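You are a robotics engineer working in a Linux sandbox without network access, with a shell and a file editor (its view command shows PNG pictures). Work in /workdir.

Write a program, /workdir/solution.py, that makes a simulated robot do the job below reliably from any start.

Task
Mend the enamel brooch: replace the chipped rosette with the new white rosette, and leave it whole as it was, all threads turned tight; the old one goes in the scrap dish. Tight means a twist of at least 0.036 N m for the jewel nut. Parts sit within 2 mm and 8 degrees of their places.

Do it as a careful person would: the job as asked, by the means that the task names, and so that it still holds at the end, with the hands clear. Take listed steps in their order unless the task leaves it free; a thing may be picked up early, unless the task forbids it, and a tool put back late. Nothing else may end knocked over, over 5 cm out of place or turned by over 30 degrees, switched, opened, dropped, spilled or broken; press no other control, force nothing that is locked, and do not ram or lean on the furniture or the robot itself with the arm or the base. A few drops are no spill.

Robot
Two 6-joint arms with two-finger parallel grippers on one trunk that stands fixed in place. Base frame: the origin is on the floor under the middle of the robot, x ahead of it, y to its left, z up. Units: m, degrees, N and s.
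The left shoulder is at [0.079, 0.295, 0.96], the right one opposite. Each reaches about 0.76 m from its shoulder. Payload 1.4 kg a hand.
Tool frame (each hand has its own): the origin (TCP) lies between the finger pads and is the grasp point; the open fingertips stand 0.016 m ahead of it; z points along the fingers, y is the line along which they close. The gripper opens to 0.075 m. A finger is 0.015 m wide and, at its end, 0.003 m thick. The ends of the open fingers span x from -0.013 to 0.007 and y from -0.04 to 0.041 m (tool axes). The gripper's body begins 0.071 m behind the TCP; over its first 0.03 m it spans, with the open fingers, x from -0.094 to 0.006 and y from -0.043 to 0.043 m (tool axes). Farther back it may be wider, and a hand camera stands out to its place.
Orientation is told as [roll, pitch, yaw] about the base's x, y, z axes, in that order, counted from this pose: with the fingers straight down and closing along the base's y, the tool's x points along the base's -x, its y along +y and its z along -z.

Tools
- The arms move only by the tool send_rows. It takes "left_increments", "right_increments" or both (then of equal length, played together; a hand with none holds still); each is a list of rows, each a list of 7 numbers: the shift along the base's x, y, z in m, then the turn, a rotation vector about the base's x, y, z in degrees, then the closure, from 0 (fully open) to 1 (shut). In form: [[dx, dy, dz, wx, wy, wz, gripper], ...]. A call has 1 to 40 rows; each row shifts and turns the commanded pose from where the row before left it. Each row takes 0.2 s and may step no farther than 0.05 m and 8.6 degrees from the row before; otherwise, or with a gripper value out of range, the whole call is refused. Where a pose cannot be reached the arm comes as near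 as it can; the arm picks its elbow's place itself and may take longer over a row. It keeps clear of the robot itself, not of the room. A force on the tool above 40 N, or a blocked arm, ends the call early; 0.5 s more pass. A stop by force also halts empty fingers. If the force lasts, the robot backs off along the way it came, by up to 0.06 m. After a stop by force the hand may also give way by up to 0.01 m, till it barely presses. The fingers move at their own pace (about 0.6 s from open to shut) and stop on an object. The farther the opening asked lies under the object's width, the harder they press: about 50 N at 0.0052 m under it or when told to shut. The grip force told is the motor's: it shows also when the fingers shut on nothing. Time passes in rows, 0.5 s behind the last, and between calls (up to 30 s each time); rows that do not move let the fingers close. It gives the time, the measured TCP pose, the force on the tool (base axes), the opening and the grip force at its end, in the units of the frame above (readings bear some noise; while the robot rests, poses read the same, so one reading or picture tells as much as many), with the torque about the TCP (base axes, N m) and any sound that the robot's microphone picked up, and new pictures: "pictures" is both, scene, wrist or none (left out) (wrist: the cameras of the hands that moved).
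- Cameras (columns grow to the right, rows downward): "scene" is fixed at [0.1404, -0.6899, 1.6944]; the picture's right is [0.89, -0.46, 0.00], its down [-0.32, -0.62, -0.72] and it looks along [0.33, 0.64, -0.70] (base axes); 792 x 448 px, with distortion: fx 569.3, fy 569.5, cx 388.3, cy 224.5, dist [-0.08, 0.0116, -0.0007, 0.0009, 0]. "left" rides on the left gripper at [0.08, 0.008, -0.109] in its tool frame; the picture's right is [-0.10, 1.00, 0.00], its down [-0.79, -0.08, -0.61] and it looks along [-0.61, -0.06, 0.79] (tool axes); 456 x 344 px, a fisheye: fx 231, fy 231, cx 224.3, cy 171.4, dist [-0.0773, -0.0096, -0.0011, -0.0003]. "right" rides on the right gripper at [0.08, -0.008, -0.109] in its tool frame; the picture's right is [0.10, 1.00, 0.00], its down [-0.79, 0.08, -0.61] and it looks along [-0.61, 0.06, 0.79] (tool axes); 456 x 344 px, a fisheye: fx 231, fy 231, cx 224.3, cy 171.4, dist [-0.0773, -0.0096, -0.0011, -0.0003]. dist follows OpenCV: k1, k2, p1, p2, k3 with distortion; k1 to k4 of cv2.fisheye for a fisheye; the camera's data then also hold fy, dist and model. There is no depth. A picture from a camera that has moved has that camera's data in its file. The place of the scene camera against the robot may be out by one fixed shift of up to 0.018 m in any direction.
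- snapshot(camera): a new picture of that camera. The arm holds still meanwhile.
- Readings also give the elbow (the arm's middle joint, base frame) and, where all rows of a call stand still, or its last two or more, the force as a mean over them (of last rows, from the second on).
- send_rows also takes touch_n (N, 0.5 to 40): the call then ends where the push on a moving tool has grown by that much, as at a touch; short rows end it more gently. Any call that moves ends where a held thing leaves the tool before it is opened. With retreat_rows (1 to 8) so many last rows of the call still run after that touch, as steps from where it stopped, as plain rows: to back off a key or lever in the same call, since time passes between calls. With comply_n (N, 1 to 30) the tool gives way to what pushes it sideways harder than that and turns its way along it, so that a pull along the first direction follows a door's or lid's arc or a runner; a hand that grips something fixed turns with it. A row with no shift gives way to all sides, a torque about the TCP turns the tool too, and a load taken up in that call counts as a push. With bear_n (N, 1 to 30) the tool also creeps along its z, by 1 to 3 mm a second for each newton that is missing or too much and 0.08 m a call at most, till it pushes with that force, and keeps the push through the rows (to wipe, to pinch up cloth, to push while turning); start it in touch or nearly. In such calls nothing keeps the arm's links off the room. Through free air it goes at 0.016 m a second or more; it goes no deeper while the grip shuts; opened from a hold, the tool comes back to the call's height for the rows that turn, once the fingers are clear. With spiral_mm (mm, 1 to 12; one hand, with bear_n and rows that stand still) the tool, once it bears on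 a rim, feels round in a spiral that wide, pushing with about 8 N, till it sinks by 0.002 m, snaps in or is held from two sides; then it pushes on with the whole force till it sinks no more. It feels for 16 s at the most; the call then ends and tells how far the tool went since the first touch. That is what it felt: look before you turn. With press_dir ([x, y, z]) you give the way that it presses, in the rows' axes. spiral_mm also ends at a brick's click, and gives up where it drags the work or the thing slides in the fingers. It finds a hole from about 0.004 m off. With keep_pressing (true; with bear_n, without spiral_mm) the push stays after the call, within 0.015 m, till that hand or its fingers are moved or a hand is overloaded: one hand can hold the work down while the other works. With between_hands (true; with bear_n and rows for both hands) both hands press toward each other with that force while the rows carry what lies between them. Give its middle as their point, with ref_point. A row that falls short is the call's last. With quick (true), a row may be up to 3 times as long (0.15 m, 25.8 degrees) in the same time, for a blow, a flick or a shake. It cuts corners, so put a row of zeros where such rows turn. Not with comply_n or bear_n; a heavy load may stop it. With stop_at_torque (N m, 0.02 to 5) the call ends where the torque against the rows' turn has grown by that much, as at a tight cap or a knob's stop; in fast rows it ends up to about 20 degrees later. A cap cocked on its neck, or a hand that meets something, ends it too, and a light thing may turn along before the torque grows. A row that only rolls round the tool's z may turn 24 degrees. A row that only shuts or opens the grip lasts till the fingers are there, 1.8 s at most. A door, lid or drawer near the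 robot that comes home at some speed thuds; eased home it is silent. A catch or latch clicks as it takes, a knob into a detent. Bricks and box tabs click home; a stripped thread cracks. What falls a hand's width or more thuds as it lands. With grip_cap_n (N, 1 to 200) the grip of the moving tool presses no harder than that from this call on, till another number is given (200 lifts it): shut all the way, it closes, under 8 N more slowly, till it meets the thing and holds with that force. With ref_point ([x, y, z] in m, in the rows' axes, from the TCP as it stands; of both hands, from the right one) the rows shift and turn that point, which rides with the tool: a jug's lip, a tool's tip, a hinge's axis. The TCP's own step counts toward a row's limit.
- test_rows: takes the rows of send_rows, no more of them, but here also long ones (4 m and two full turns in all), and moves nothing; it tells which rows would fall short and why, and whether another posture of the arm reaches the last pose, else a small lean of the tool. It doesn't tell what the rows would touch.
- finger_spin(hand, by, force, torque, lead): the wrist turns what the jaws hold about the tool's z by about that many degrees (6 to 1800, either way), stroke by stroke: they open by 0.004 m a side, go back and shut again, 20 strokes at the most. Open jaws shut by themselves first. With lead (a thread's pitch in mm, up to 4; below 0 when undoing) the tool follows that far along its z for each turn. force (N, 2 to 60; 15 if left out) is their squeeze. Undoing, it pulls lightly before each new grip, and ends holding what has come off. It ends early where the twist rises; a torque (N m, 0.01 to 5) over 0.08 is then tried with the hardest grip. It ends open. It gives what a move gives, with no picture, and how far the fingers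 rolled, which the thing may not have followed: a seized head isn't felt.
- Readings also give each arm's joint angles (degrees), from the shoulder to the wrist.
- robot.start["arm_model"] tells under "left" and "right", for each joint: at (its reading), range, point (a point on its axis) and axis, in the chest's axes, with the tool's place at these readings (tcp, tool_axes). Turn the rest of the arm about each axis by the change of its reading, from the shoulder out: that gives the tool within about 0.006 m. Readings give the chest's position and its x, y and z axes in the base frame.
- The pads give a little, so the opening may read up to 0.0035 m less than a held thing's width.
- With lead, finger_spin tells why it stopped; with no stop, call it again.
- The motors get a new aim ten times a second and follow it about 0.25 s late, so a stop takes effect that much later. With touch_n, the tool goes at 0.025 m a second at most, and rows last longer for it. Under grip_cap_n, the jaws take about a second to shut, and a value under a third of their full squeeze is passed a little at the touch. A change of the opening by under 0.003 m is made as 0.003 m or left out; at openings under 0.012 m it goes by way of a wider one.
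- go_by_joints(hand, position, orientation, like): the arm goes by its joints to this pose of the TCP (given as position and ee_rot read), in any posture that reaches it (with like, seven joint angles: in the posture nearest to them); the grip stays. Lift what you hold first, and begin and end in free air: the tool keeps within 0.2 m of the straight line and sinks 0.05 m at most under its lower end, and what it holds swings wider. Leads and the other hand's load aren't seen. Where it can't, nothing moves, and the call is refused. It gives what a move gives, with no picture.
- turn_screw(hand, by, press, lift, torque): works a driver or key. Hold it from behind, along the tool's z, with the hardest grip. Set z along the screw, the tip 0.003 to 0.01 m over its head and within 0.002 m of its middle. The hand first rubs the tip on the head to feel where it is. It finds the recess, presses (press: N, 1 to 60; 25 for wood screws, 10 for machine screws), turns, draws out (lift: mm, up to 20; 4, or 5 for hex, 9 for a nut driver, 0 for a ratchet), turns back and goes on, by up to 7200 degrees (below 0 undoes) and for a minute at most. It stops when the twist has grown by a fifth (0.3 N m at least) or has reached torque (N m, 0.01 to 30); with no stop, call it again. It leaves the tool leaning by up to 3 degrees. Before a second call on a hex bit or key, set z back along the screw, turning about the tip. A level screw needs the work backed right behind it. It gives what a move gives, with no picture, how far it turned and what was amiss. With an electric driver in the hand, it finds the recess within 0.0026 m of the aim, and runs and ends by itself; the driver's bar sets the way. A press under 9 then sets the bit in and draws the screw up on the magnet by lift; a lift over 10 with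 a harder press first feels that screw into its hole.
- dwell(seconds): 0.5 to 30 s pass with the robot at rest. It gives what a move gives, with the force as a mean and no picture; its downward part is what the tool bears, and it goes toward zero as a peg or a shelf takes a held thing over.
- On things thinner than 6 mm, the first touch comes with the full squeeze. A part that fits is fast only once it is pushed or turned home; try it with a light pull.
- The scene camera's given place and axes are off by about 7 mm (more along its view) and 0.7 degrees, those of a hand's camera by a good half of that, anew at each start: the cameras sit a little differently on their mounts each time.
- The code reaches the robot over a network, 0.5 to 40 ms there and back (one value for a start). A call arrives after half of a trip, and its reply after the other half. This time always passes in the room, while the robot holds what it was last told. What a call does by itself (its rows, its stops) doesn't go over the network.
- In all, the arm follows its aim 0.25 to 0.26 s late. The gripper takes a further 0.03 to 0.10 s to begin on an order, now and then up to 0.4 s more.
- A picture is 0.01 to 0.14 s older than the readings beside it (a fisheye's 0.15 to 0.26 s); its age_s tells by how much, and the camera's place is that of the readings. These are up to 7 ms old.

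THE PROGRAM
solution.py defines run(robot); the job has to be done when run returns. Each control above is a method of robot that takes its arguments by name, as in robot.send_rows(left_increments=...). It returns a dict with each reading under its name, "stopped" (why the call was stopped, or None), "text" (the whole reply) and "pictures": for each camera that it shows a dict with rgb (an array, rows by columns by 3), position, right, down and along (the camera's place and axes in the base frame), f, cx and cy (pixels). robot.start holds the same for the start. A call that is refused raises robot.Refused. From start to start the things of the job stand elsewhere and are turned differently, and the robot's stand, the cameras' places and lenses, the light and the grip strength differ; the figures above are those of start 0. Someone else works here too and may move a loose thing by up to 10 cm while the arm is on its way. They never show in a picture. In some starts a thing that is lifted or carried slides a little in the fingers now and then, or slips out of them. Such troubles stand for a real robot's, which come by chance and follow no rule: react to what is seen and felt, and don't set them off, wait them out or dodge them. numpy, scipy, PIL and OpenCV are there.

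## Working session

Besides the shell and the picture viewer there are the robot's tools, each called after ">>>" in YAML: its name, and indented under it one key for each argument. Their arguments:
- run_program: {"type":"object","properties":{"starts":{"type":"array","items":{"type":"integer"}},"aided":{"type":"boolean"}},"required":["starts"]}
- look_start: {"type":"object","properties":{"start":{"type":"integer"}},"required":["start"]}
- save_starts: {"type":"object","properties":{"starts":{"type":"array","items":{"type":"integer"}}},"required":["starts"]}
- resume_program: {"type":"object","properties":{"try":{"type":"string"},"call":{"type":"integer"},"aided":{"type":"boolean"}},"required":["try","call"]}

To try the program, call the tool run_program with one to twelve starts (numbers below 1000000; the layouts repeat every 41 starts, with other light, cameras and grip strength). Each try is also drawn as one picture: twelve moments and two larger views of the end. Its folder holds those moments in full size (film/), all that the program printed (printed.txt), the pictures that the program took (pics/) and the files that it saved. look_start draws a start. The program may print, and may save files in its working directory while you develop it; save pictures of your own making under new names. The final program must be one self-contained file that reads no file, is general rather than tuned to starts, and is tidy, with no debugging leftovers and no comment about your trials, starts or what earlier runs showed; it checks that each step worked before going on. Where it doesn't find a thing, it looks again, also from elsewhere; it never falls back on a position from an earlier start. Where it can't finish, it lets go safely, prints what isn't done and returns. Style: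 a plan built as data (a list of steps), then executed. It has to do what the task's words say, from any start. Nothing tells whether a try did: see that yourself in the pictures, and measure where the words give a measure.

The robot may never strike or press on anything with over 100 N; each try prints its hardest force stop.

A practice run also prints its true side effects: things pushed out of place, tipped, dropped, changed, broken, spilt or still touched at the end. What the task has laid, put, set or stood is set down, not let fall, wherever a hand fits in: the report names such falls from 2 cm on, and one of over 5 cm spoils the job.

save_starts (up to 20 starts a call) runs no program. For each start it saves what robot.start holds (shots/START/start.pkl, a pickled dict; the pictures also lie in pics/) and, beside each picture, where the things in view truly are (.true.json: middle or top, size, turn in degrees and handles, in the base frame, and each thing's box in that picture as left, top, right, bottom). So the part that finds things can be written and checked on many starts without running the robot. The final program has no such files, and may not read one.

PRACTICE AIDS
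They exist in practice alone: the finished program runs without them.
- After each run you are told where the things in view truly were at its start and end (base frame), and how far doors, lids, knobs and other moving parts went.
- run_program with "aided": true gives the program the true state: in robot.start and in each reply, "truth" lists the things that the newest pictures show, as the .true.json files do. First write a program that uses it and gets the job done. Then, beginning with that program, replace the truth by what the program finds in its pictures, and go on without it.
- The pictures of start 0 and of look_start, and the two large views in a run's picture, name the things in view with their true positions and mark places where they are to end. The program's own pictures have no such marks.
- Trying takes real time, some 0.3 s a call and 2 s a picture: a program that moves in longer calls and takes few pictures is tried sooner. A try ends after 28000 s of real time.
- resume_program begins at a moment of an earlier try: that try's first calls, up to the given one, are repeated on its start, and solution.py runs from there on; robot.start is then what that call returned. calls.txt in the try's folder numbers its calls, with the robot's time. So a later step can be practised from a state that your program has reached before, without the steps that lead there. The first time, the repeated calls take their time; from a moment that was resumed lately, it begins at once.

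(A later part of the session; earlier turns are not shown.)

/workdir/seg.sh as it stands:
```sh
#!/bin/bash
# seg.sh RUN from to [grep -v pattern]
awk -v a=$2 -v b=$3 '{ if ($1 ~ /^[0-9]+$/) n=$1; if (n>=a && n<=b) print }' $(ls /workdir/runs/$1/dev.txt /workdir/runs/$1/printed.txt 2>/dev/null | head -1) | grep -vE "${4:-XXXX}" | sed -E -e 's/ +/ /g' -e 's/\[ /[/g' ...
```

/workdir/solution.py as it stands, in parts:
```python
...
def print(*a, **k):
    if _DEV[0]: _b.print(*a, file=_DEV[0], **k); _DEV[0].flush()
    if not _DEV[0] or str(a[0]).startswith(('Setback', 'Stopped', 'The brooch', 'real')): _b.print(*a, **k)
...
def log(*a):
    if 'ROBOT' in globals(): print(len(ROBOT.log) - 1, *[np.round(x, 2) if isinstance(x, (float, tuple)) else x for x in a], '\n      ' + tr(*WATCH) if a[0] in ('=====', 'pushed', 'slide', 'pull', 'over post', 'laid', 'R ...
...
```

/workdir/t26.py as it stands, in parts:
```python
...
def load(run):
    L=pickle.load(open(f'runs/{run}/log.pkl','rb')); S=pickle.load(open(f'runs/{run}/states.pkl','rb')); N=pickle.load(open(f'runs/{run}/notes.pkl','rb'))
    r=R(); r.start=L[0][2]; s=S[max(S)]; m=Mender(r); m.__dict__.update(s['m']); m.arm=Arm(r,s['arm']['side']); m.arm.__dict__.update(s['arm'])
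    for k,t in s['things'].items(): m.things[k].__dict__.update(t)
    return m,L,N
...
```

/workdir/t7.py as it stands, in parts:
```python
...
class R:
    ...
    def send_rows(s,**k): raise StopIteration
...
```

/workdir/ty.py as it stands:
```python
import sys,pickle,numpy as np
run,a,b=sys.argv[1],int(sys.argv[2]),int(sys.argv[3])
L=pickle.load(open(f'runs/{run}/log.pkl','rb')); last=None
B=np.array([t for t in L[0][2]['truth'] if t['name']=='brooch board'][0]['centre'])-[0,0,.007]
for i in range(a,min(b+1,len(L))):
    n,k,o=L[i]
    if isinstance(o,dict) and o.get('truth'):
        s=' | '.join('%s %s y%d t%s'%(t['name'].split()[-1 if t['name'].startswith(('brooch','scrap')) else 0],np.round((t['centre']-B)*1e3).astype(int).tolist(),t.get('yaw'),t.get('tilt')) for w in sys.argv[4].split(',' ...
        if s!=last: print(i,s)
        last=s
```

>>> run_program:
  starts: [125,128,132,137,106,113,123,133,135,140]
  aided: true

```text
start 125: the program ran to its end; ended at 858 s after 636 calls; force stops 0; side effects: none; picture: runs/037_start125/film.png
truly, at the start (base frame, m): new white rosette middle [0.368, 0.125, 0.77], turned -80.0 degrees; pink rosette middle [0.408, 0.03, 0.794], turned -90.0 degrees; yellow rosette middle [0.408, 0.03, 0.8], turned -90.0 degrees; jewel nut middle [0.408, 0.03, 0.809], turned -90.0 degrees; chipped rosette middle [0.408, 0.03, 0.789], turned -90.0 degrees; scrap dish top [0.428, -0.13, 0.763], turned 180.0 degrees; scrap dish middle [0.428, -0.13, 0.768], turned -90.0 degrees; brooch back middle [0.397, 0.03, 0.791], turned -90.0 degrees; brooch board middle [0.408, 0.03, 0.766], turned -90.0 degrees; orange earring card middle [0.58, 0.25, 0.753], turned -85.0 degrees; brooch leaflet middle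 [0.652, -0.02, 0.883], turned -90.0 degrees; padded mailer middle [0.63, -0.32, 0.757], turned -88.0 degrees
truly, at the end (base frame, m): new white rosette middle [0.409, 0.029, 0.789], turned -88.0 degrees; pink rosette middle [0.332, 0.061, 0.762], turned -91.0 degrees; yellow rosette middle [0.333, -0.029, 0.762], turned -90.0 degrees; jewel nut middle [0.452, 0.075, 0.765], turned 28.0 degrees; chipped rosette middle [0.424, -0.123, 0.766], turned -33.0 degrees; scrap dish top [0.428, -0.13, 0.763], turned 180.0 degrees; brooch back middle [0.397, 0.03, 0.791], turned -90.0 degrees; brooch board middle [0.408, 0.03, 0.766], turned -90.0 degrees; scrap dish middle [0.428, -0.13, 0.768], turned -90.0 degrees; brooch leaflet middle [0.652, -0.02, 0.883], turned -90.0 degrees; orange earring card middle [0.58, 0.25, 0.753], turned -85.0 degrees; purple earring card middle [0.665, 0.245, 0.753], turned -94.0 degrees; scarf middle [0.464, -0.544, 0.773], its own corners [[0.435, -0.571, 0.755], [0.385, -0.63, 0.797], [0.397, -0.458, 0.75], [0.499, -0.441, 0.75]], 23% lying open; green earring card middle [0.75, 0.25, 0.753], turned -88.0 degrees; padded mailer middle [0.63, -0.32, 0.757], turned -88.0 degrees; thank you card middle [0.65, 0.375, 0.75], turned -94.0 degrees
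Setback: the place is out of the arm's reach
Setback: test drop
Setback: stopped in row 9 (left hand): the held thing left the tool; the commanded pose is now the measured one
Setback: test drop
real 952 cpu 32 calls 637

start 128: the program ran to its end; ended at 797 s after 581 calls; force stops 0; side effects: none; picture: runs/037_start128/film.png
truly, at the start (base frame, m): new white rosette middle [0.318, 0.175, 0.77], turned -80.0 degrees; pink rosette middle [0.358, 0.08, 0.794], turned -90.0 degrees; yellow rosette middle [0.358, 0.08, 0.8], turned -90.0 degrees; jewel nut middle [0.358, 0.08, 0.809], turned -90.0 degrees; chipped rosette middle [0.358, 0.08, 0.789], turned -90.0 degrees; scrap dish top [0.378, -0.08, 0.763], turned 180.0 degrees; scrap dish middle [0.378, -0.08, 0.768], turned -90.0 degrees; brooch back middle [0.347, 0.08, 0.791], turned -90.0 degrees; brooch board middle [0.358, 0.08, 0.766], turned -90.0 degrees; orange earring card middle [0.53, 0.3, 0.753], turned -85.0 degrees; brooch leaflet middle [0.602, 0.03, 0.883], turned -90.0 degrees; purple earring card middle [0.615, 0.295, 0.753], turned -94.0 degrees; thank you card middle [0.6, 0.425, 0.75], turned -94.0 degrees; padded mailer middle [0.58, -0.27, 0.757], turned -88.0 degrees
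truly, at the end (base frame, m): new white rosette middle [0.359, 0.08, 0.789], turned -87.0 degrees; pink rosette middle [0.282, 0.007, 0.762], turned -94.0 degrees; yellow rosette middle [0.418, 0.05, 0.762], turned -86.0 degrees; jewel nut middle [0.403, 0.123, 0.765], turned -12.0 degrees; chipped rosette middle [0.377, -0.083, 0.766], turned 9.0 degrees; scrap dish top [0.378, -0.08, 0.763], turned 180.0 degrees; brooch back middle [0.347, 0.08, 0.791], turned -90.0 degrees; brooch board middle [0.358, 0.08, 0.766], turned -90.0 degrees; scrap dish middle [0.378, -0.08, 0.768], turned -90.0 degrees; brooch leaflet middle [0.602, 0.03, 0.883], turned -90.0 degrees; orange earring card middle [0.53, 0.3, 0.753], turned -85.0 degrees; scarf middle [0.414, -0.494, 0.773], its own corners [[0.385, -0.521, 0.755], [0.335, -0.58, 0.797], [0.347, -0.408, 0.75], [0.449, -0.391, 0.75]], 23% lying open; purple earring card middle [0.615, 0.295, 0.753], turned -94.0 degrees; padded mailer middle [0.58, -0.27, 0.757], turned -88.0 degrees; bracelet sleeve middle [0.596, -0.415, 0.756], turned -90.0 degrees; green earring card middle [0.7, 0.3, 0.753], turned -88.0 degrees
truly, parts that move: label printer power button slides from 0 (shut) to 2 (open) mm: -0 at the start, -0 to -0 on the way, -0 at the end; label printer print button slides from 0 (shut) to 2 (open) mm: -0 at the start, -0 to -0 on the way, -0 at the end
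Setback: test drop
Setback: test drop
Setback: test drop
real 905 cpu 33 calls 582

start 132: the program ran to its end; ended at 710 s after 460 calls; force stops 0; side effects: none; picture: runs/037_start132/film.png
truly, at the start (base frame, m): new white rosette middle [0.368, 0.125, 0.77], turned -80.0 degrees; pink rosette middle [0.408, 0.03, 0.794], turned -90.0 degrees; yellow rosette middle [0.408, 0.03, 0.8], turned -90.0 degrees; jewel nut middle [0.408, 0.03, 0.809], turned -90.0 degrees; chipped rosette middle [0.408, 0.03, 0.789], turned -90.0 degrees; scrap dish top [0.428, -0.13, 0.763], turned 180.0 degrees; scrap dish middle [0.428, -0.13, 0.768], turned -90.0 degrees; brooch back middle [0.397, 0.03, 0.791], turned -90.0 degrees; brooch board middle [0.408, 0.03, 0.766], turned -90.0 degrees; orange earring card middle [0.58, 0.25, 0.753], turned -85.0 degrees; brooch leaflet middle [0.652, -0.02, 0.883], turned -90.0 degrees; padded mailer middle [0.63, -0.32, 0.757], turned -88.0 degrees
truly, at the end (base frame, m): new white rosette middle [0.368, 0.125, 0.77], turned -80.0 degrees; pink rosette middle [0.423, 0.164, 0.762], turned -88.0 degrees; yellow rosette middle [0.333, -0.015, 0.762], turned -88.0 degrees; jewel nut middle [0.451, 0.074, 0.765], turned -2.0 degrees; chipped rosette middle [0.372, 0.069, 0.778], turned -112.0 degrees; scrap dish top [0.428, -0.13, 0.763], turned 180.0 degrees; brooch back middle [0.397, 0.029, 0.791], turned -89.0 degrees; brooch board middle [0.408, 0.03, 0.766], turned -90.0 degrees; scrap dish middle [0.428, -0.13, 0.768], turned -90.0 degrees; brooch leaflet middle [0.652, -0.02, 0.883], turned -90.0 degrees; orange earring card middle [0.58, 0.25, 0.753], turned -85.0 degrees; scarf middle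 [0.464, -0.544, 0.773], its own corners [[0.435, -0.571, 0.755], [0.385, -0.63, 0.797], [0.397, -0.458, 0.75], [0.499, -0.441, 0.75]], 23% lying open; purple earring card middle [0.665, 0.245, 0.753], turned -94.0 degrees; padded mailer middle [0.63, -0.32, 0.757], turned -88.0 degrees
truly, parts that move: label printer power button slides from 0 (shut) to 2 (open) mm: -0 at the start, -0 to -0 on the way, -0 at the end
Setback: test drop
Setback: the chipped rosette is not where it was
Setback: the chipped rosette is not where it was
Setback: the chipped rosette is not where it was
Setback: the chipped rosette is not where it was
Setback: the chipped rosette is not where it was
Stopped, as the chipped rosette is not where it was. Not done: put the chipped rosette in the scrap dish; put the new rosette on the post; put the pink rosette on the post; put the yellow rosette on the post; start the jewel nut on its thread; turn the jewel nut tight; check the brooch and take the hand clear.
real 807 cpu 37 calls 461

start 137: the program ran to its end; ended at 839 s after 581 calls; force stops 0; side effects: none; picture: runs/037_start137/film.png
truly, at the start (base frame, m): new white rosette middle [0.368, 0.225, 0.77], turned -80.0 degrees; pink rosette middle [0.408, 0.13, 0.794], turned -90.0 degrees; yellow rosette middle [0.408, 0.13, 0.8], turned -90.0 degrees; jewel nut middle [0.408, 0.13, 0.809], turned -90.0 degrees; chipped rosette middle [0.408, 0.13, 0.789], turned -90.0 degrees; scrap dish top [0.428, -0.03, 0.763], turned 180.0 degrees; scrap dish middle [0.428, -0.03, 0.768], turned -90.0 degrees; brooch back middle [0.397, 0.13, 0.791], turned -90.0 degrees; brooch board middle [0.408, 0.13, 0.766], turned -90.0 degrees; orange earring card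 middle [0.58, 0.35, 0.753], turned -85.0 degrees; brooch leaflet middle [0.645, 0.085, 0.883], turned -88.0 degrees; purple earring card middle [0.665, 0.345, 0.753], turned -94.0 degrees
truly, at the end (base frame, m): new white rosette middle [0.409, 0.13, 0.789], turned -86.0 degrees; pink rosette middle [0.467, 0.145, 0.762], turned -88.0 degrees; yellow rosette middle [0.335, 0.054, 0.762], turned -88.0 degrees; jewel nut middle [0.438, 0.189, 0.765], turned -11.0 degrees; chipped rosette middle [0.429, -0.03, 0.766], turned -119.0 degrees; scrap dish top [0.428, -0.03, 0.763], turned 180.0 degrees; brooch back middle [0.397, 0.13, 0.791], turned -90.0 degrees; brooch board middle [0.408, 0.13, 0.766], turned -90.0 degrees; scrap dish middle [0.428, -0.03, 0.768], turned -90.0 degrees; brooch leaflet middle [0.645, 0.085, 0.883], turned -88.0 degrees; orange earring card middle [0.58, 0.35, 0.753], turned -85.0 degrees; scarf middle [0.464, -0.444, 0.773], its own corners [[0.435, -0.471, 0.755], [0.385, -0.53, 0.797], [0.397, -0.358, 0.75], [0.499, -0.341, 0.75]], 23% lying open; purple earring card middle [0.665, 0.345, 0.753], turned -94.0 degrees; green earring card middle [0.75, 0.35, 0.753], turned -88.0 degrees; padded mailer middle [0.63, -0.22, 0.757], turned -88.0 degrees; thank you card middle [0.65, 0.475, 0.75], turned -94.0 degrees
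truly, parts that move: label printer power button slides from 0 (shut) to 2 (open) mm: -0 at the start, -0 to -0 on the way, -0 at the end; label printer print button slides from 0 (shut) to 2 (open) mm: -0 at the start, -0 to -0 on the way, -0 at the end
Setback: test drop
Setback: stopped in row 6 (left hand): the held thing left the tool; the commanded pose is now the measured one
Setback: test drop
Setback: test drop
real 944 cpu 36 calls 582

start 106: the program ran to its end; ended at 1142 s after 930 calls; force stops 0; side effects: none; picture: runs/037_start106/film.png
truly, at the start (base frame, m): new white rosette middle [0.518, 0.225, 0.77], turned -80.0 degrees; pink rosette middle [0.558, 0.13, 0.794], turned -90.0 degrees; yellow rosette middle [0.558, 0.13, 0.8], turned -90.0 degrees; jewel nut middle [0.558, 0.13, 0.809], turned -90.0 degrees; chipped rosette middle [0.558, 0.13, 0.789], turned -90.0 degrees; scrap dish top [0.578, -0.03, 0.763], turned -180.0 degrees; brooch back middle [0.547, 0.13, 0.791], turned -90.0 degrees; brooch board middle [0.558, 0.13, 0.766], turned -90.0 degrees; scrap dish middle [0.578, -0.03, 0.768], turned -90.0 degrees
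truly, at the end (base frame, m): new white rosette middle [0.558, 0.13, 0.789], turned -41.0 degrees; pink rosette middle [0.497, 0.056, 0.762], turned -87.0 degrees; yellow rosette middle [0.485, 0.16, 0.762], turned -88.0 degrees; jewel nut middle [0.482, 0.098, 0.765], turned -44.0 degrees; chipped rosette middle [0.577, -0.027, 0.766], turned -94.0 degrees; scrap dish top [0.578, -0.03, 0.763], turned 180.0 degrees; brooch back middle [0.547, 0.13, 0.791], turned -90.0 degrees; brooch board middle [0.558, 0.13, 0.766], turned -90.0 degrees; scrap dish middle [0.578, -0.03, 0.768], turned -90.0 degrees; brooch leaflet middle [0.8, 0.083, 0.883], turned -91.0 degrees; orange earring card middle [0.73, 0.35, 0.753], turned -85.0 degrees; purple earring card middle [0.815, 0.345, 0.753], turned -94.0 degrees; music box board middle [0.71, 0.098, 0.47], turned -90.0 degrees; green earring card middle [0.9, 0.35, 0.753], turned -88.0 degrees; padded mailer middle [0.78, -0.22, 0.757], turned -88.0 degrees; scarf middle [0.615, -0.443, 0.773], its own corners [[0.585, -0.47, 0.755], [0.535, -0.53, 0.797], [0.547, -0.358, 0.75], [0.649, -0.34, 0.75]], 23% lying open
Setback: test drop
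Setback: test drop
Setback: test drop
real 1235 cpu 33 calls 931

start 113: the program ran to its end; ended at 703 s after 520 calls; force stops 0; side effects: none; picture: runs/037_start113/film.png
truly, at the start (base frame, m): new white rosette middle [0.468, 0.025, 0.77], turned -80.0 degrees; pink rosette middle [0.508, -0.07, 0.794], turned -90.0 degrees; yellow rosette middle [0.508, -0.07, 0.8], turned -90.0 degrees; jewel nut middle [0.508, -0.07, 0.809], turned -90.0 degrees; chipped rosette middle [0.508, -0.07, 0.789], turned -90.0 degrees; scrap dish top [0.528, -0.23, 0.763], turned 180.0 degrees; scrap dish middle [0.528, -0.23, 0.768], turned -90.0 degrees; brooch back middle [0.497, -0.07, 0.791], turned -90.0 degrees; brooch board middle [0.508, -0.07, 0.766], turned -90.0 degrees
truly, at the end (base frame, m): new white rosette middle [0.468, 0.025, 0.77], turned -80.0 degrees; pink rosette middle [0.432, -0.041, 0.762], turned -107.0 degrees; yellow rosette middle [0.432, -0.116, 0.762], turned -87.0 degrees; jewel nut middle [0.508, -0.131, 0.765], turned -45.0 degrees; chipped rosette middle [0.485, -0.042, 0.785], turned -139.0 degrees; scrap dish top [0.528, -0.23, 0.763], turned 180.0 degrees; brooch back middle [0.497, -0.071, 0.791], turned -89.0 degrees; brooch board middle [0.508, -0.07, 0.766], turned -90.0 degrees; scrap dish middle [0.528, -0.23, 0.768], turned -90.0 degrees; brooch leaflet middle [0.752, -0.12, 0.883], turned -90.0 degrees; orange earring card middle [0.68, 0.15, 0.753], turned -85.0 degrees; purple earring card middle [0.765, 0.145, 0.753], turned -94.0 degrees; padded mailer middle [0.73, -0.42, 0.757], turned -88.0 degrees
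truly, parts that move: label printer power button slides from 0 (shut) to 2 (open) mm: -0 at the start, -0 to -0 on the way, -0 at the end
Setback: test drop
Stopped, as the chipped rosette is not to be seen. Not done: put the chipped rosette in the scrap dish; put the new rosette on the post; put the pink rosette on the post; put the yellow rosette on the post; start the jewel nut on its thread; turn the jewel nut tight; check the brooch and take the hand clear.
real 794 cpu 24 calls 521

start 123: the program ran to its end; ended at 1145 s after 930 calls; force stops 0; side effects: none; picture: runs/037_start123/film.png
truly, at the start (base frame, m): new white rosette middle [0.468, 0.175, 0.77], turned -80.0 degrees; pink rosette middle [0.508, 0.08, 0.794], turned -90.0 degrees; yellow rosette middle [0.508, 0.08, 0.8], turned -90.0 degrees; jewel nut middle [0.508, 0.08, 0.809], turned -90.0 degrees; chipped rosette middle [0.508, 0.08, 0.789], turned -90.0 degrees; scrap dish top [0.528, -0.08, 0.763], turned 180.0 degrees; brooch back middle [0.497, 0.08, 0.791], turned -90.0 degrees; brooch board middle [0.508, 0.08, 0.766], turned -90.0 degrees; scrap dish middle [0.528, -0.08, 0.768], turned -90.0 degrees; orange earring card middle [0.68, 0.3, 0.753], turned -85.0 degrees
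truly, at the end (base frame, m): new white rosette middle [0.508, 0.08, 0.789], turned -41.0 degrees; pink rosette middle [0.523, 0.29, 0.762], turned -90.0 degrees; yellow rosette middle [0.435, 0.11, 0.762], turned -92.0 degrees; jewel nut middle [0.447, 0.022, 0.765], turned -9.0 degrees; chipped rosette middle [0.53, -0.077, 0.766], turned -23.0 degrees; scrap dish top [0.528, -0.08, 0.763], turned 180.0 degrees; brooch back middle [0.497, 0.079, 0.791], turned -90.0 degrees; brooch board middle [0.508, 0.08, 0.766], turned -90.0 degrees; scrap dish middle [0.528, -0.08, 0.768], turned -90.0 degrees; brooch leaflet middle [0.752, 0.03, 0.883], turned -90.0 degrees; orange earring card middle [0.68, 0.3, 0.753], turned -85.0 degrees; purple earring card middle [0.765, 0.295, 0.753], turned -94.0 degrees; scarf middle [0.564, -0.494, 0.773], its own corners [[0.535, -0.521, 0.755], [0.485, -0.58, 0.797], [0.497, -0.408, 0.75], [0.599, -0.391, 0.75]], 23% lying open; green earring card middle [0.85, 0.3, 0.753], turned -88.0 degrees; padded mailer middle [0.73, -0.27, 0.757], turned -88.0 degrees; thank you card middle [0.75, 0.425, 0.75], turned -94.0 degrees
truly, parts that move: earring drawer slides from 0 (shut) to 392 (open) mm: 0 at the start, 0 to 0 on the way, 0 at the end; postal scale tare button slides from 0 (shut) to 2 (open) mm: -0 at the start, -0 to -0 on the way, -0 at the end
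Setback: test drop
Setback: test drop
Setback: test drop
Setback: stopped in row 1 (left hand): the held thing left the tool; the commanded pose is now the measured one
Setback: the hand does not get to its place
real 1239 cpu 43 calls 931

start 133: the program ran to its end; ended at 920 s after 747 calls; force stops 0; side effects: fl back tipped; fl back was pushed out of place; picture: runs/037_start133/film.png
truly, at the start (base frame, m): new white rosette middle [0.468, 0.125, 0.77], turned -80.0 degrees; pink rosette middle [0.508, 0.03, 0.794], turned -90.0 degrees; yellow rosette middle [0.508, 0.03, 0.8], turned -90.0 degrees; jewel nut middle [0.508, 0.03, 0.809], turned -90.0 degrees; chipped rosette middle [0.508, 0.03, 0.789], turned -90.0 degrees; scrap dish top [0.528, -0.13, 0.763], turned -180.0 degrees; brooch back middle [0.497, 0.03, 0.791], turned -90.0 degrees; brooch board middle [0.508, 0.03, 0.766], turned -90.0 degrees; scrap dish middle [0.528, -0.13, 0.768], turned -90.0 degrees
truly, at the end (base frame, m): new white rosette middle [0.468, 0.124, 0.77], turned -80.0 degrees; pink rosette middle [0.432, -0.06, 0.762], turned -94.0 degrees; yellow rosette middle [0.431, 0.062, 0.762], turned -102.0 degrees; jewel nut middle [0.432, -0.002, 0.765], turned -19.0 degrees; chipped rosette middle [0.448, 0.031, 0.764], turned -95.0 degrees; scrap dish top [0.528, -0.131, 0.763], turned -180.0 degrees; brooch back middle [0.476, 0.032, 0.787], turned -92.0 degrees; brooch board middle [0.508, 0.029, 0.766], turned -90.0 degrees; scrap dish middle [0.528, -0.131, 0.768], turned -90.0 degrees; brooch leaflet middle [0.736, -0.024, 0.883], turned -91.0 degrees; orange earring card middle [0.68, 0.25, 0.753], turned -85.0 degrees; purple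 earring card middle [0.765, 0.245, 0.753], turned -94.0 degrees; scarf middle [0.565, -0.543, 0.773], its own corners [[0.535, -0.57, 0.755], [0.485, -0.63, 0.797], [0.497, -0.458, 0.75], [0.599, -0.44, 0.75]], 23% lying open; padded mailer middle [0.73, -0.32, 0.757], turned -88.0 degrees
Setback: test drop
Setback: the chipped rosette is not where it was
Setback: the hand does not get to its place
Setback: the hand does not get to its place
Setback: the hand does not get to its place
Setback: stopped in row 6 (left hand): the held thing left the tool; the commanded pose is now the measured one
Stopped, as stopped in row 6 (left hand): the held thing left the tool; the commanded pose is now the measured one. Not done: put the chipped rosette in the scrap dish; put the new rosette on the post; put the pink rosette on the post; put the yellow rosette on the post; start the jewel nut on its thread; turn the jewel nut tight; check the brooch and take the hand clear.
real 1202 cpu 25 calls 748

start 135: the program ran to its end; ended at 963 s after 725 calls; force stops 0; side effects: none; picture: runs/037_start135/film.png
truly, at the start (base frame, m): new white rosette middle [0.418, 0.075, 0.77], turned -80.0 degrees; pink rosette middle [0.458, -0.02, 0.794], turned -90.0 degrees; yellow rosette middle [0.458, -0.02, 0.8], turned -90.0 degrees; jewel nut middle [0.458, -0.02, 0.809], turned -90.0 degrees; chipped rosette middle [0.458, -0.02, 0.789], turned -90.0 degrees; scrap dish top [0.478, -0.18, 0.763], turned 180.0 degrees; brooch back middle [0.447, -0.02, 0.791], turned -90.0 degrees; brooch board middle [0.458, -0.02, 0.766], turned -90.0 degrees; scrap dish middle [0.478, -0.18, 0.768], turned -90.0 degrees; orange earring card middle [0.63,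 0.2, 0.753], turned -85.0 degrees
truly, at the end (base frame, m): new white rosette middle [0.459, -0.019, 0.789], turned -40.0 degrees; pink rosette middle [0.382, 0.023, 0.762], turned -88.0 degrees; yellow rosette middle [0.385, -0.049, 0.762], turned -87.0 degrees; jewel nut middle [0.413, -0.095, 0.765], turned -6.0 degrees; chipped rosette middle [0.473, -0.177, 0.766], turned 1.0 degrees; scrap dish top [0.478, -0.18, 0.763], turned 180.0 degrees; brooch back middle [0.447, -0.02, 0.791], turned -90.0 degrees; brooch board middle [0.458, -0.02, 0.766], turned -90.0 degrees; scrap dish middle [0.478, -0.18, 0.768], turned -90.0 degrees; brooch leaflet middle [0.702, -0.07, 0.883], turned -90.0 degrees; orange earring card middle [0.63, 0.2, 0.753], turned -85.0 degrees; purple earring card middle [0.715, 0.195, 0.753], turned -94.0 degrees; green earring card middle [0.8, 0.2, 0.753], turned -88.0 degrees; padded mailer middle [0.68, -0.37, 0.757], turned -88.0 degrees; thank you card middle [0.7, 0.325, 0.75], turned -94.0 degrees
truly, parts that move: label printer print button slides from 0 (shut) to 2 (open) mm: -0 at the start, -0 to -0 on the way, -0 at the end; label printer power button slides from 0 (shut) to 2 (open) mm: -0 at the start, -0 to -0 on the way, -0 at the end
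Setback: test drop
Setback: stopped in row 1 (right hand): the held thing left the tool; the commanded pose is now the measured one
Setback: test drop
Setback: stopped in row 2 (right hand): the held thing left the tool; the commanded pose is now the measured one
Setback: test drop
real 1101 cpu 34 calls 726

start 140: the program ran to its end; ended at 1111 s after 869 calls; force stops 0; side effects: none; picture: runs/037_start140/film.png
truly, at the start (base frame, m): new white rosette middle [0.418, 0.125, 0.77], turned -80.0 degrees; pink rosette middle [0.458, 0.03, 0.794], turned -90.0 degrees; yellow rosette middle [0.458, 0.03, 0.8], turned -90.0 degrees; jewel nut middle [0.458, 0.03, 0.809], turned -90.0 degrees; chipped rosette middle [0.458, 0.03, 0.789], turned -90.0 degrees; scrap dish top [0.478, -0.13, 0.763], turned -180.0 degrees; brooch back middle [0.447, 0.03, 0.791], turned -90.0 degrees; scrap dish middle [0.478, -0.13, 0.768], turned -90.0 degrees; brooch board middle [0.458, 0.03, 0.766], turned -90.0 degrees; orange earring card middle [0.63, 0.25, 0.753], turned -85.0 degrees
truly, at the end (base frame, m): new white rosette middle [0.459, 0.03, 0.789], turned -85.0 degrees; pink rosette middle [0.473, 0.241, 0.762], turned -89.0 degrees; yellow rosette middle [0.383, 0.061, 0.762], turned -89.0 degrees; jewel nut middle [0.398, -0.015, 0.765], turned -75.0 degrees; chipped rosette middle [0.48, -0.126, 0.766], turned -30.0 degrees; scrap dish top [0.478, -0.13, 0.763], turned 180.0 degrees; brooch back middle [0.448, 0.03, 0.791], turned -90.0 degrees; brooch board middle [0.459, 0.03, 0.766], turned -90.0 degrees; scrap dish middle [0.478, -0.13, 0.768], turned -90.0 degrees; brooch leaflet middle [0.69, -0.022, 0.883], turned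 -91.0 degrees; orange earring card middle [0.63, 0.25, 0.753], turned -85.0 degrees; purple earring card middle [0.715, 0.245, 0.753], turned -94.0 degrees; scarf middle [0.515, -0.543, 0.773], its own corners [[0.485, -0.57, 0.755], [0.435, -0.63, 0.797], [0.447, -0.458, 0.75], [0.549, -0.44, 0.75]], 23% lying open; green earring card middle [0.8, 0.25, 0.753], turned -88.0 degrees; padded mailer middle [0.68, -0.32, 0.757], turned -88.0 degrees; thank you card middle [0.7, 0.375, 0.75], turned -94.0 degrees
truly, parts that move: postal scale tare button slides from 0 (shut) to 2 (open) mm: -0 at the start, -0 to -0 on the way, -0 at the end
Setback: test drop
Setback: test drop
Setback: test drop
Setback: the new rosette is not where it was
Setback: the new rosette is not where it was
Setback: the new rosette is not where it was
real 1240 cpu 40 calls 870
```

```bash
cd /workdir; for s in 125 137 123 135; do echo "== $s"; grep -B9 -A4 "STOPPED.*held thing" runs/037_start$s/dev.txt | grep -v "fit back\|TEXT\|^Setb" | sed -E 's/ +/ /g; s/\[ /[/g' | cut -c1-175; done
```

```text
== 125
468 fit new rosette [60.33 -58.83 -0.05] yaw 8.4 tilt 0.2 share 0.819 
468 miss [-0.39 0.95 -1.73 -0.16 -0.66 -0.2 ] 
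470 look True 1.00 tip [60.46 -58.8 3.65] tilt 17.2 yaw -14.3 open 74.5 jump [0.07 -0.08 0.17] 
470 fit new rosette [60. -58.67 -0. ] yaw 8.5 tilt 0.2 share 0.861 
470 miss [-0.47 0.13 0.05 -0.49 -0.73 0.2 ] 
472 look True 1.00 tip [60.61 -59.01 4.03] tilt 17.2 yaw -14.3 open 53.2 jump [-0.23 -0.01 -0.29] 
472 fit new rosette [60.82 -59.02 -0.02] yaw 9.2 tilt 0.4 share 0.891 
473 STOPPED stopped in row 9 (left hand): the held thing left the tool; the commanded pose is now the measured one
474 RECOVER 
 jewel [44 45 6] y28 t0 | yellow [-75 -59 3] y-90 t0 | pink [-76 31 3] y-91 t0 | chipped [16 -153 7] y-33 t0 | new [53 -50 3] y-61 t0 | back [-11 0 32] y-91 t0 | board [0 0 7]
== 137
338 fit chipped rosette [-25.69 37.16 17.27] yaw 10.4 tilt 38.2 share 0.732 
338 miss [0.05 -0.42 -1.73 -0.23 -0.23 -0.15] 
340 look True 1.00 tip [-25.46 39.07 21.1 ] tilt 18.0 yaw 78.3 open 53.5 jump [-0.01 -0.05 0.02] 
340 fit chipped rosette [-25.52 37.35 17.11] yaw 11.2 tilt 38.3 share 0.868 
343 look True 0.96 tip [14.51 129.91 72.38] tilt 19.5 yaw 78.3 open 53.5 jump [2.32 -0.38 -0.92] 
343 fit chipped rosette [14.86 130.94 68.11] yaw 10.8 tilt 0.8 share 0.709 in hand [0.41 -0.15 4.39] 
344 STOPPED stopped in row 6 (left hand): the held thing left the tool; the commanded pose is now the measured one
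345 RECOVER 
 jewel [30 59 6] y-11 t0 | yellow [-73 -76 3] y-88 t0 | pink [59 16 3] y-88 t0 | chipped [16 120 3] y-140 t0 | new [-40 95 11] y-80 t0 | back [-11 -1 32] y-89 t0 | board [0 0 
== 123
715 miss [-1.61 -1.24 -2.56 -1.31 0.47 -0.44] 
718 look True 0.86 tip [31.69 29.54 34. ] tilt 32.3 yaw -17.4 open 73.6 jump [0.53 0.55 0.25] 
718 fit new rosette [29.42 27.43 18.47] yaw -6.5 tilt 41.0 share 0.754 
718 miss [0.89 -1.23 1.85 -0.26 -0.03 0.82] 
722 look True 0.85 tip [32.3 28.8 23.32] tilt 32.3 yaw -16.5 open 73.6 jump [0.88 1.05 0.02] 
722 fit new rosette [30.29 27.03 17.91] yaw -7.5 tilt 41.1 share 0.771 
722 miss [1.17 -0.89 -1.63 -0.75 -0.36 -0.8 ] 
723 STOPPED stopped in row 1 (left hand): the held thing left the tool; the commanded pose is now the measured one
724 RECOVER 
 jewel [-61 -58 6] y-9 t0 | yellow [-73 30 3] y-92 t0 | pink [15 210 3] y-90 t0 | chipped [22 -157 7] y-23 t0 | new [33 35 18] y-33 t35 | back [-11 0 32] y-90 t0 | board [0 0 
== 135
447 miss [-0.62 -1.82 -9.73 -0.79 -0.18 -0.88] 
451 look True 0.99 tip [60.65 -60.87 21.54] tilt 22.9 yaw 18.4 open 52.6 jump [0.21 0.03 0.41] 
451 fit chipped rosette [58.4 -61.24 16.07] yaw -3.2 tilt 23.7 share 0.824 in hand [4.2 0.35 4.16] 
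451 miss [1.6 1.23 0.96 0.19 -1.31 0.61] 
453 look True 0.99 tip [62.51 -59.6 22.15] tilt 23.4 yaw 19.3 open 52.6 jump [-0.11 0.33 -0.06] 
453 fit chipped rosette [60.97 -60.11 16.46] yaw -3.5 tilt 22.8 share 0.700 in hand [3.74 0.06 4.57] 
453 miss [-0.97 0.09 0.58 0.92 -0.14 0.72] 
456 STOPPED stopped in row 1 (right hand): the held thing left the tool; the commanded pose is now the measured one
457 RECOVER 
 jewel [-45 -75 6] y-6 t0 | yellow [-73 -29 3] y-87 t0 | pink [-76 43 3] y-88 t0 | chipped [56 -63 3] y-92 t0 | new [-40 95 11] y-80 t0 | back [-11 0 32] y-90 t0 | board [0 0 
--
580 miss [0.2 -0.99 -0.2 -0.08 0.46 0.24] 
591 look True 1.00 tip [44.98 -34.44 38.55] tilt 7.5 yaw -18.7 open 73.8 jump [0.35 0.29 -0.34] 
591 fit new rosette [42.52 -35. 12.31] yaw 2.9 tilt 26.9 share 0.958 
591 miss [-0.79 -1.18 -22.71 0.43 -0.83 -0.92] 
599 look True 1.00 tip [43.94 -35.07 15.29] tilt 7.4 yaw -19.6 open 73.8 jump [0.2 0.05 0.36] 
599 fit new rosette [42.77 -34.98 12.16] yaw 3.4 tilt 27.0 share 0.931 
599 miss [0.52 -0.52 0.39 0.78 -0.89 0.45] 
600 STOPPED stopped in row 2 (right hand): the held thing left the tool; the commanded pose is now the measured one
601 RECOVER 
 jewel [-45 -75 6] y-6 t0 | yellow [-73 -29 3] y-87 t0 | pink [-76 43 3] y-88 t0 | chipped [15 -157 7] y1 t0 | new [31 -49 3] y-47 t0 | back [-11 0 32] y-90 t0 | board [0 0 7]
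```

```bash
cd /workdir && n=$(grep "EXP drop" runs/037_start133/dev.txt | cut -d' ' -f1); ./seg.sh 037_start133 $n 560 "fit back|TEXT|^ jewel" 130 | awk 'NR<75'; python3 ty.py 037_start133 $n 750 "chipped,brooch back" | awk 'NR%4==1' | head -30
```

```text
405 EXP drop chipped rosette [-46.44 8.77] 
Setback: test drop
405 RECOVER 
 jewel [-76 -31 6] y-19 t0 | yellow [-75 31 3] y-95 t0 | pink [-76 -89 3] y-94 t0 | chipped [-50 10 18] y-86 t35 | new [-40 95 11]
410 fit chipped rosette [-48.53 10.32 16.41] yaw -135.2 tilt 35.1 share 0.920 
412 look True 1.00 tip [-79.83 -33.87 108.84] tilt 9.7 yaw -19.8 open 12.0 jump [0.95 -0.43 -0.22] 
414 look True 1.00 tip [-78.86 49.37 111. ] tilt 0.1 yaw -15.8 open 12.0 jump [-0.98 0.51 -1.05] 
414 fit chipped rosette [-48.1 10.04 15.17] yaw -135.5 tilt 35.6 share 0.879 
414 fit chipped rosette [-48.22 10.08 15.09] yaw -0.6 tilt 35.6 share 0.854 
414 take chipped rosette 21.92 -15 
417 look True 1.00 tip [-51.58 9.7 69.19] tilt 20.0 yaw 21.6 open 74.1 jump [1.44 -0.22 -0.43] 
419 look True 0.99 tip [-50.48 10.18 32.17] tilt 20.4 yaw 21.6 open 74.1 jump [0.42 0.31 1.01] 
419 fit chipped rosette [-48.04 10.17 15.23] yaw -1.7 tilt 35.6 share 0.857 
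419 miss [1.22 -0.44 -1.54 0.43 -0.08 -0.88] 
424 look True 0.93 tip [-49.22 10.21 18.14] tilt 20.5 yaw 20.6 open 74.1 jump [-0.06 -0.02 0.16] 
424 fit chipped rosette [-48. 9.53 15.11] yaw -3.7 tilt 35.6 share 0.204 
Setback: the chipped rosette is not where it was
424 RECOVER 
 jewel [-76 -31 6] y-19 t0 | yellow [-76 31 3] y-99 t0 | pink [-76 -89 3] y-94 t0 | chipped [-56 5 5] y-97 t6 | new [-40 95 11] y-
428 fit chipped rosette [-55.69 5.06 0.02] yaw -7.3 tilt 0.8 share 0.956 
430 look True 1.00 tip [-85.59 -37.28 110.51] tilt 10.1 yaw -20.0 open 74.1 jump [-0.01 -0.34 -0. ] 
432 look True 1.00 tip [-84.99 44.75 110.72] tilt 0.1 yaw -16.0 open 74.1 jump [-1.26 0.67 -0.83] 
432 fit chipped rosette [-56.67 5.53 2.67] yaw -7.1 tilt 4.7 share 0.929 
432 fit chipped rosette [-56.7 5.52 2.67] yaw -7.1 tilt 4.8 share 0.915 
432 take chipped rosette -29.61 10 
434 look True 0.98 tip [-56.79 5.73 70.21] tilt 5.3 yaw -29.7 open 74.1 jump [-0.44 -0.51 0.45] 
436 look True 0.98 tip [-56.04 4.97 22.26] tilt 5.5 yaw -29.7 open 74.1 jump [0.51 -0.09 0.35] 
436 fit chipped rosette [-56.49 5.16 2.62] yaw -7.0 tilt 4.8 share 0.929 
436 miss [-0.36 0.08 -4.29 0.11 -0.2 0.05] 
439 look True 0.98 tip [-57.69 5.97 17.24] tilt 4.9 yaw -29.7 open 74.1 jump [0.65 0.31 0.21] 
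439 fit chipped rosette [-56.49 5. 2.6 ] yaw -7.2 tilt 4.8 share 0.917 
439 miss [1.3 -1.07 0.71 -0.15 -0.82 -0.18] 
450 look True 0.98 tip [-55.78 4.6 15.68] tilt 5.3 yaw -30.2 open 73.9 jump [-0.4 0.06 -0.66] 
450 fit chipped rosette [-56.57 5.1 2.6 ] yaw -7.1 tilt 4.8 share 0.900 
450 miss [-0.69 0.38 -11.33 0.15 -0.49 0.46] 
459 look True 0.98 tip [-56.06 4.75 15.84] tilt 5.0 yaw -29.5 open 73.9 jump [0.11 0.6 -0.64] 
459 fit chipped rosette [-56.51 5.01 2.58] yaw -7.2 tilt 4.8 share 0.914 
459 miss [-0.35 0.15 -11.52 -0.12 -0.68 -0.41] 
468 look True 0.97 tip [-55.87 4.62 15.88] tilt 4.9 yaw -29.8 open 73.9 jump [0.34 0.59 0.33] 
468 fit chipped rosette [-56.51 5.02 2.57] yaw -6.9 tilt 4.8 share 0.903 
468 miss [-0.55 0.29 -11.56 -0.24 -0.83 0.3 ] 
477 look True 0.98 tip [-55.94 4.57 15.97] tilt 4.8 yaw -29.6 open 73.9 jump [-0.24 -0.24 -0.61] 
477 fit chipped rosette [-56.47 4.98 2.55] yaw -6.9 tilt 4.8 share 0.903 
477 miss [-0.44 0.3 -11.67 -0.36 -0.88 0.12] 
486 look True 0.98 tip [-56.1 4.57 16.16] tilt 4.8 yaw -29.3 open 73.9 jump [-0.24 0.18 -0.64] 
486 fit chipped rosette [-56.4 4.78 2.53] yaw -7.1 tilt 4.7 share 0.886 
486 miss [-0.2 0.11 -11.88 -0.48 -0.81 -0.44] 
495 look True 0.98 tip [-56.05 4.46 16.12] tilt 4.9 yaw -29.4 open 73.8 jump [-0.15 -0.41 -0.49] 
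495 fit chipped rosette [-56.4 4.83 2.51] yaw -6.9 tilt 4.8 share 0.903 
495 miss [-0.25 0.26 -11.86 -0.34 -0.78 -0.08] 
504 look True 0.99 tip [-56.05 4.57 16.19] tilt 4.9 yaw -29.4 open 73.9 jump [-0.57 0.09 -0.96] 
504 fit chipped rosette [-56.41 4.94 2.5 ] yaw -6.9 tilt 4.9 share 0.901 
504 miss [-0.26 0.25 -11.94 -0.35 -0.7 -0.14] 
Setback: the hand does not get to its place
512 RECOVER 
 jewel [-76 -31 6] y-19 t0 | yellow [-76 31 3] y-99 t0 | pink [-76 -89 3] y-94 t0 | chipped [-56 5 5] y-97 t6 | new [-40 95 11] y-
517 fit chipped rosette [-56.48 5.41 2.53] yaw -6.9 tilt 4.8 share 0.956 
517 fit chipped rosette [-56.48 5.42 2.53] yaw -6.9 tilt 4.8 share 0.956 
517 take chipped rosette -29.41 10 
519 look True 1.00 tip [-57.38 7.64 61.86] tilt 5.2 yaw -29.3 open 74.1 jump [0.47 -1.22 1.73] 
521 look True 0.98 tip [-56.29 6.71 16.26] tilt 5.6 yaw -29.3 open 73.9 jump [-0.03 -0.37 0.82] 
521 fit chipped rosette [-56.38 5.09 2.48] yaw -6.8 tilt 4.6 share 0.887 
521 miss [0. -1.73 1.57 -0.65 -0.31 -0.26] 
531 look True 0.98 tip [-56.21 6.43 15.72] tilt 5.1 yaw -29.3 open 73.8 jump [-0.08 0.89 -0.61] 
531 fit chipped rosette [-56.39 4.91 2.46] yaw -7.0 tilt 4.8 share 0.900 
531 miss [-0.09 -1.64 -11.51 -0.11 -0.82 -0.32] 
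540 look True 0.98 tip [-56.07 6.21 16.08] tilt 5.2 yaw -29.6 open 73.8 jump [-0.07 0.72 -0.28] 
540 fit chipped rosette [-56.34 4.94 2.45] yaw -6.8 tilt 4.7 share 0.914 
540 miss [-0.18 -1.38 -11.89 -0.73 -0.59 0.07] 
549 look True 0.98 tip [-56.13 6.23 15.87] tilt 4.9 yaw -29.4 open 73.8 jump [-0.01 0.95 -0.35] 
549 fit chipped rosette [-56.41 4.91 2.44] yaw -6.9 tilt 4.7 share 0.901 
549 miss [-0.19 -1.43 -11.68 -0.5 -0.9 -0.16] 
558 look True 0.98 tip [-56.31 6.19 16.33] tilt 5.0 yaw -29.3 open 73.8 jump [0.57 0.41 0.08] 
558 fit chipped rosette [-56.43 4.87 2.44] yaw -6.8 tilt 4.7 share 0.917 
405 chipped [-50, 10, 18] y-86 t35 | back [-12, 0, 32] y-90 t0
423 chipped [-56, 5, 5] y-97 t6 | back [-32, 2, 28] y-91 t76
543 chipped [-56, 5, 5] y-97 t6 | back [-31, 2, 28] y-90 t74
610 chipped [-57, 5, 5] y-96 t6 | back [-31, 1, 28] y-90 t73
739 chipped [-59, 2, 5] y-97 t5 | back [-31, 1, 28] y-90 t72
```

```bash
cd /workdir && cat ov.py | head -30; grep -B8 "not where it was" runs/037_start132/dev.txt | grep -v "fit back" | sed -E 's/ +/ /g; s/\[ /[/g' | cut -c1-130 | head -24;  grep -B8 "not where it was" runs/037_start140/dev.txt | grep -v "fit back" | sed -E 's/ +/ /g; s/\[ /[/g' | cut -c1-130 | head -24; grep -A100 "EXP drop" runs/037_start113/dev.txt | grep "chip" | cut -c1-150
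```

```text
# ov.py RUN cols scale idx,.. : pictures with the board model and things drawn at the estimated camera
import sys,pickle,numpy as np,cv2
from lib import *
run,cols,scale,idx=sys.argv[1],int(sys.argv[2]),float(sys.argv[3]),[int(i) for i in sys.argv[4].split(',')]
crop=eval(sys.argv[5]) if len(sys.argv)>5 else None
L=pickle.load(open(f'runs/{run}/log.pkl','rb')); N={n:k for n,a,k in pickle.load(open(f'runs/{run}/notes.pkl','rb')) if a[0]=='look'}
shapes={'back':BACK,'chipped rosette':WHITE,'new rosette':WHITE,'pink rosette':PINK,'yellow rosette':YELLOW,'jewel nut':NUT}
ims=[]
for i in idx:
    o=L[i][2]; side=[s for s in o['pictures'] if s!='scene'][0]; P=Picture(o['pictures'][side],.05)
    im=cv2.resize(o['pictures'][side]['rgb'][...,::-1],None,fx=scale,fy=scale,interpolation=cv2.INTER_CUBIC)
    def dots(pts,c):
        for u in P.project(cam,pts): cv2.circle(im,tuple(np.round((u+.5)*scale-.5).astype(int).tolist()),1,c,-1)
    if i in N:
        cam=N[i]['camera']; dots(board_edges(cam[:3,3])[0],(0,255,0))
        for k,T in N[i]['things'].items():
            if T is None: continue
            if k=='dish': dots(apply(T,DISH.corners()),(255,0,255))
            else: dots(apply(T,shapes[k].edges(apply(inv(T),cam[:3,3]))[0][::2]),(255,0,0))
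    if crop: im=im[int(crop[1]*scale):int(crop[3]*scale),int(crop[0]*scale):int(crop[2]*scale)].copy()
    cv2.putText(im,str(i),(5,20),0,.7,(0,0,255),2); ims.append(im)
while len(ims)%cols: ims.append(0*ims[0])
cv2.imwrite('my/v.png',np.vstack([np.hstack(ims[r:r+cols]) for r in range(0,len(ims),cols)]))
357 fit chipped rosette [-35.53 37.22 16.89] yaw 163.0 tilt 38.4 share 0.844 
357 fit chipped rosette [-35.71 37.19 16.9 ] yaw -16.9 tilt 38.4 share 0.851 
357 take chipped rosette -84.42 -15 
360 look True 0.95 tip [-38.16 41.59 69.33] tilt 23.2 yaw -84.0 open 73.8 jump [2.13 -0.43 -0.88] 
362 look True 0.92 tip [-38.47 41.71 32.62] tilt 23.1 yaw -84.0 open 73.8 jump [1.03 -0.4 -0.04] 
362 fit chipped rosette [-34.99 37.19 16.97] yaw -15.9 tilt 38.4 share 0.429 
Setback: the chipped rosette is not where it was
--
382 miss [1.57 -2.35 -1.43 -0.14 0.61 0.7 ] 
384 look True 0.95 tip [-34.96 38.99 30.38] tilt 23.6 yaw -83.5 open 73.8 jump [-0.03 -0.05 0.23] 
384 fit chipped rosette [-35.14 37.45 16.89] yaw -16.1 tilt 38.3 share 0.510 
384 miss [-0.35 -0.18 1.86 0.25 0.46 -0.12] 
387 look True 0.93 tip [-34.43 37.91 21.09] tilt 23.5 yaw -83.6 open 73.8 jump [-0.73 0.17 -0.08] 
387 fit chipped rosette [-34.84 37.19 17.11] yaw -15.2 tilt 38.3 share 0.367 
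Setback: the chipped rosette is not where it was
--
409 miss [2.23 -3.38 -0.49 -0.48 0.63 0.59] 
411 look True 0.94 tip [-35.95 38.86 33.52] tilt 23.9 yaw -83.4 open 73.8 jump [0.09 -0.02 -0.02] 
411 fit chipped rosette [-35.15 37.31 16.83] yaw -15.7 tilt 38.5 share 0.540 
411 miss [0.65 -0.18 -1.35 0.32 0.69 0.1 ] 
417 look True 0.93 tip [-35.5 38.11 20.19] tilt 23.6 yaw -83.1 open 73.8 jump [-0.19 -0.32 0.12] 
417 fit chipped rosette [-35.06 37.11 16.99] yaw -15.7 tilt 38.5 share 0.388 
Setback: the chipped rosette is not where it was
--
570 miss [-3.57 0.63 -9.29 -0.59 0.89 0.07] 
578 look True 0.92 tip [-40.15 -18.84 29.63] tilt 36.9 yaw -20.4 open 74.5 jump [-0.17 -0.26 -0.64] 
578 fit new rosette [-39.87 -18.81 19.57] yaw 2.1 tilt 51.9 share 0.524 
578 miss [-1.36 0.63 -8.69 -0.81 0.29 -0.22] 
586 look True 0.94 tip [-40.17 -18.83 29.26] tilt 36.5 yaw -20.1 open 74.2 jump [0.28 -0.36 -0.15] 
586 fit new rosette [-40.92 -18.95 18.2 ] yaw 4.3 tilt 51.5 share 0.000 
Setback: the new rosette is not where it was
--
598 miss [1.58 -2.69 1.54 -0.24 -0.67 0.08] 
600 look True 0.99 tip [-44.19 -17.78 34.24] tilt 29.1 yaw -19.9 open 74.5 jump [0.41 -1.58 -0.07] 
600 fit new rosette [-42.74 -17.55 19.39] yaw 2.8 tilt 43.8 share 0.943 
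600 miss [0. 0.77 0.36 0.19 0.28 0.06] 
611 look True 0.92 tip [-45.29 -15.91 23.87] tilt 28.4 yaw -19.9 open 74.5 jump [-0.02 -0.37 -0.45] 
611 fit new rosette [-44.72 -16.12 17.15] yaw 5.3 tilt 43.8 share 0.407 
Setback: the new rosette is not where it was
--
663 fit new rosette [1.18 135.31 0.64] yaw 6.2 tilt 1.0 share 1.000 
663 take new rosette 73.66 0 
666 look True 0.93 tip [2.31 133.38 70.34] tilt 0.2 yaw 73.3 open 74.5 jump [0.56 -0.22 -0.46] 
668 look True 0.99 tip [-1.03 134.03 15.27] tilt 0.6 yaw 73.4 open 74.5 jump [0.29 -0.02 0.67] 
668 fit new rosette [-3.17 134.69 -0.04] yaw 6.5 tilt 0.1 share 0.222 
Setback: the new rosette is not where it was
493 EXP drop chipped rosette [-15.87  16.36] 
      jewel [  0 -61   6] y-45 t0 | yellow [-76 -46   3] y-87 t0 | pink [-76  29   3] y-107 t0 | chipped [-23  28  26] y-139 t62 | new [-40  95  11] y
510      fit chipped rosette [ -15.36 -106.07   64.33] yaw 113.8 tilt 95.7 share 0.554 
514      fit chipped rosette [  -1.24 -107.79   38.92] yaw 110.8 tilt 94.8 share 0.401 
      jewel [  0 -61   6] y-45 t0 | yellow [-76 -46   3] y-87 t0 | pink [-76  29   3] y-107 t0 | chipped [-23  28  26] y-139 t62 | new [-40  95  11] y
Stopped, as the chipped rosette is not to be seen. Not done: put the chipped rosette in the scrap dish; put the new rosette on the post; put the pink 
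```

```bash
cd /workdir && python3 ty.py 037_start140 655 675 "new"; python3 - <<'E'
import pickle
L=pickle.load(open('runs/037_start125/log.pkl','rb'))
n,k,o=L[473]; print(n,len(k['left_increments']),k['left_increments'][:3],{a:b for a,b in k.items() if 'incr' not in a}); print(o['text'][:300])
open('solution.py','w').write('''
def run(robot):
    rows=%r
    o=robot.send_rows(left_increments=[[0,0,0,0,0,0,1.]]*3,grip_cap_n=45)
    print(o['left_gripper_width'],o['left_grip_force'])
    o=robot.send_rows(left_increments=rows)
    print(o['stopped'],o['left_gripper_width'],o['left_grip_force'],o['left_position'])
    for k in range(6):
        if o['stopped']: break
        o=robot.send_rows(left_increments=[[0,0,.008*(-1)**k,0,0,0,1.]]*4)
        print(o['stopped'],o['left_gripper_width'],o['left_grip_force'])
'''%k['left_increments'])
E
sed -n 471,476p runs/037_start125/calls.txt | cut -c1-150
```

```text
655 new [3, 134, 9] y-84 t12
656 new [1, 136, 9] y-84 t12
657 new [2, 135, 3] y-84 t0
667 new [1, 105, 3] y-83 t0
send_rows 14 [[0.0042, -0.0039, 0.0215, -1.0763, -1.2799, -0.1379, 1.0], [-0.0002, -0.0, 0.0032, -0.0012, 0.0041, -0.0144, 1.0], [-0.0003, -0.0, 0.0047, -0.0023, 0.0067, -0.0239, 1.0]] {}
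time: 685.5
left_position: [0.4678, -0.0253, 0.833]
left_ee_rot: [-1.0, -15.3, -14.7]
left_ft_force: [1.7, 0.0, -1.5]
left_wrist_torque: [-0.01, -0.03, 0.0]
left_gripper_width: 0.035
left_grip_force: 0.0
left_joint angles: [38.4, 60.2, 0.0, 46.9, 58.4, 95.2, 22.8]
left_elbow: [0.255, 0.145, 1.0908]

471 682.8 s send_rows
472 682.8 s snapshot
473 685.5 s send_rows
474 686.2 s go_by_joints
475 687.3 s send_rows
476 688.4 s send_rows
```

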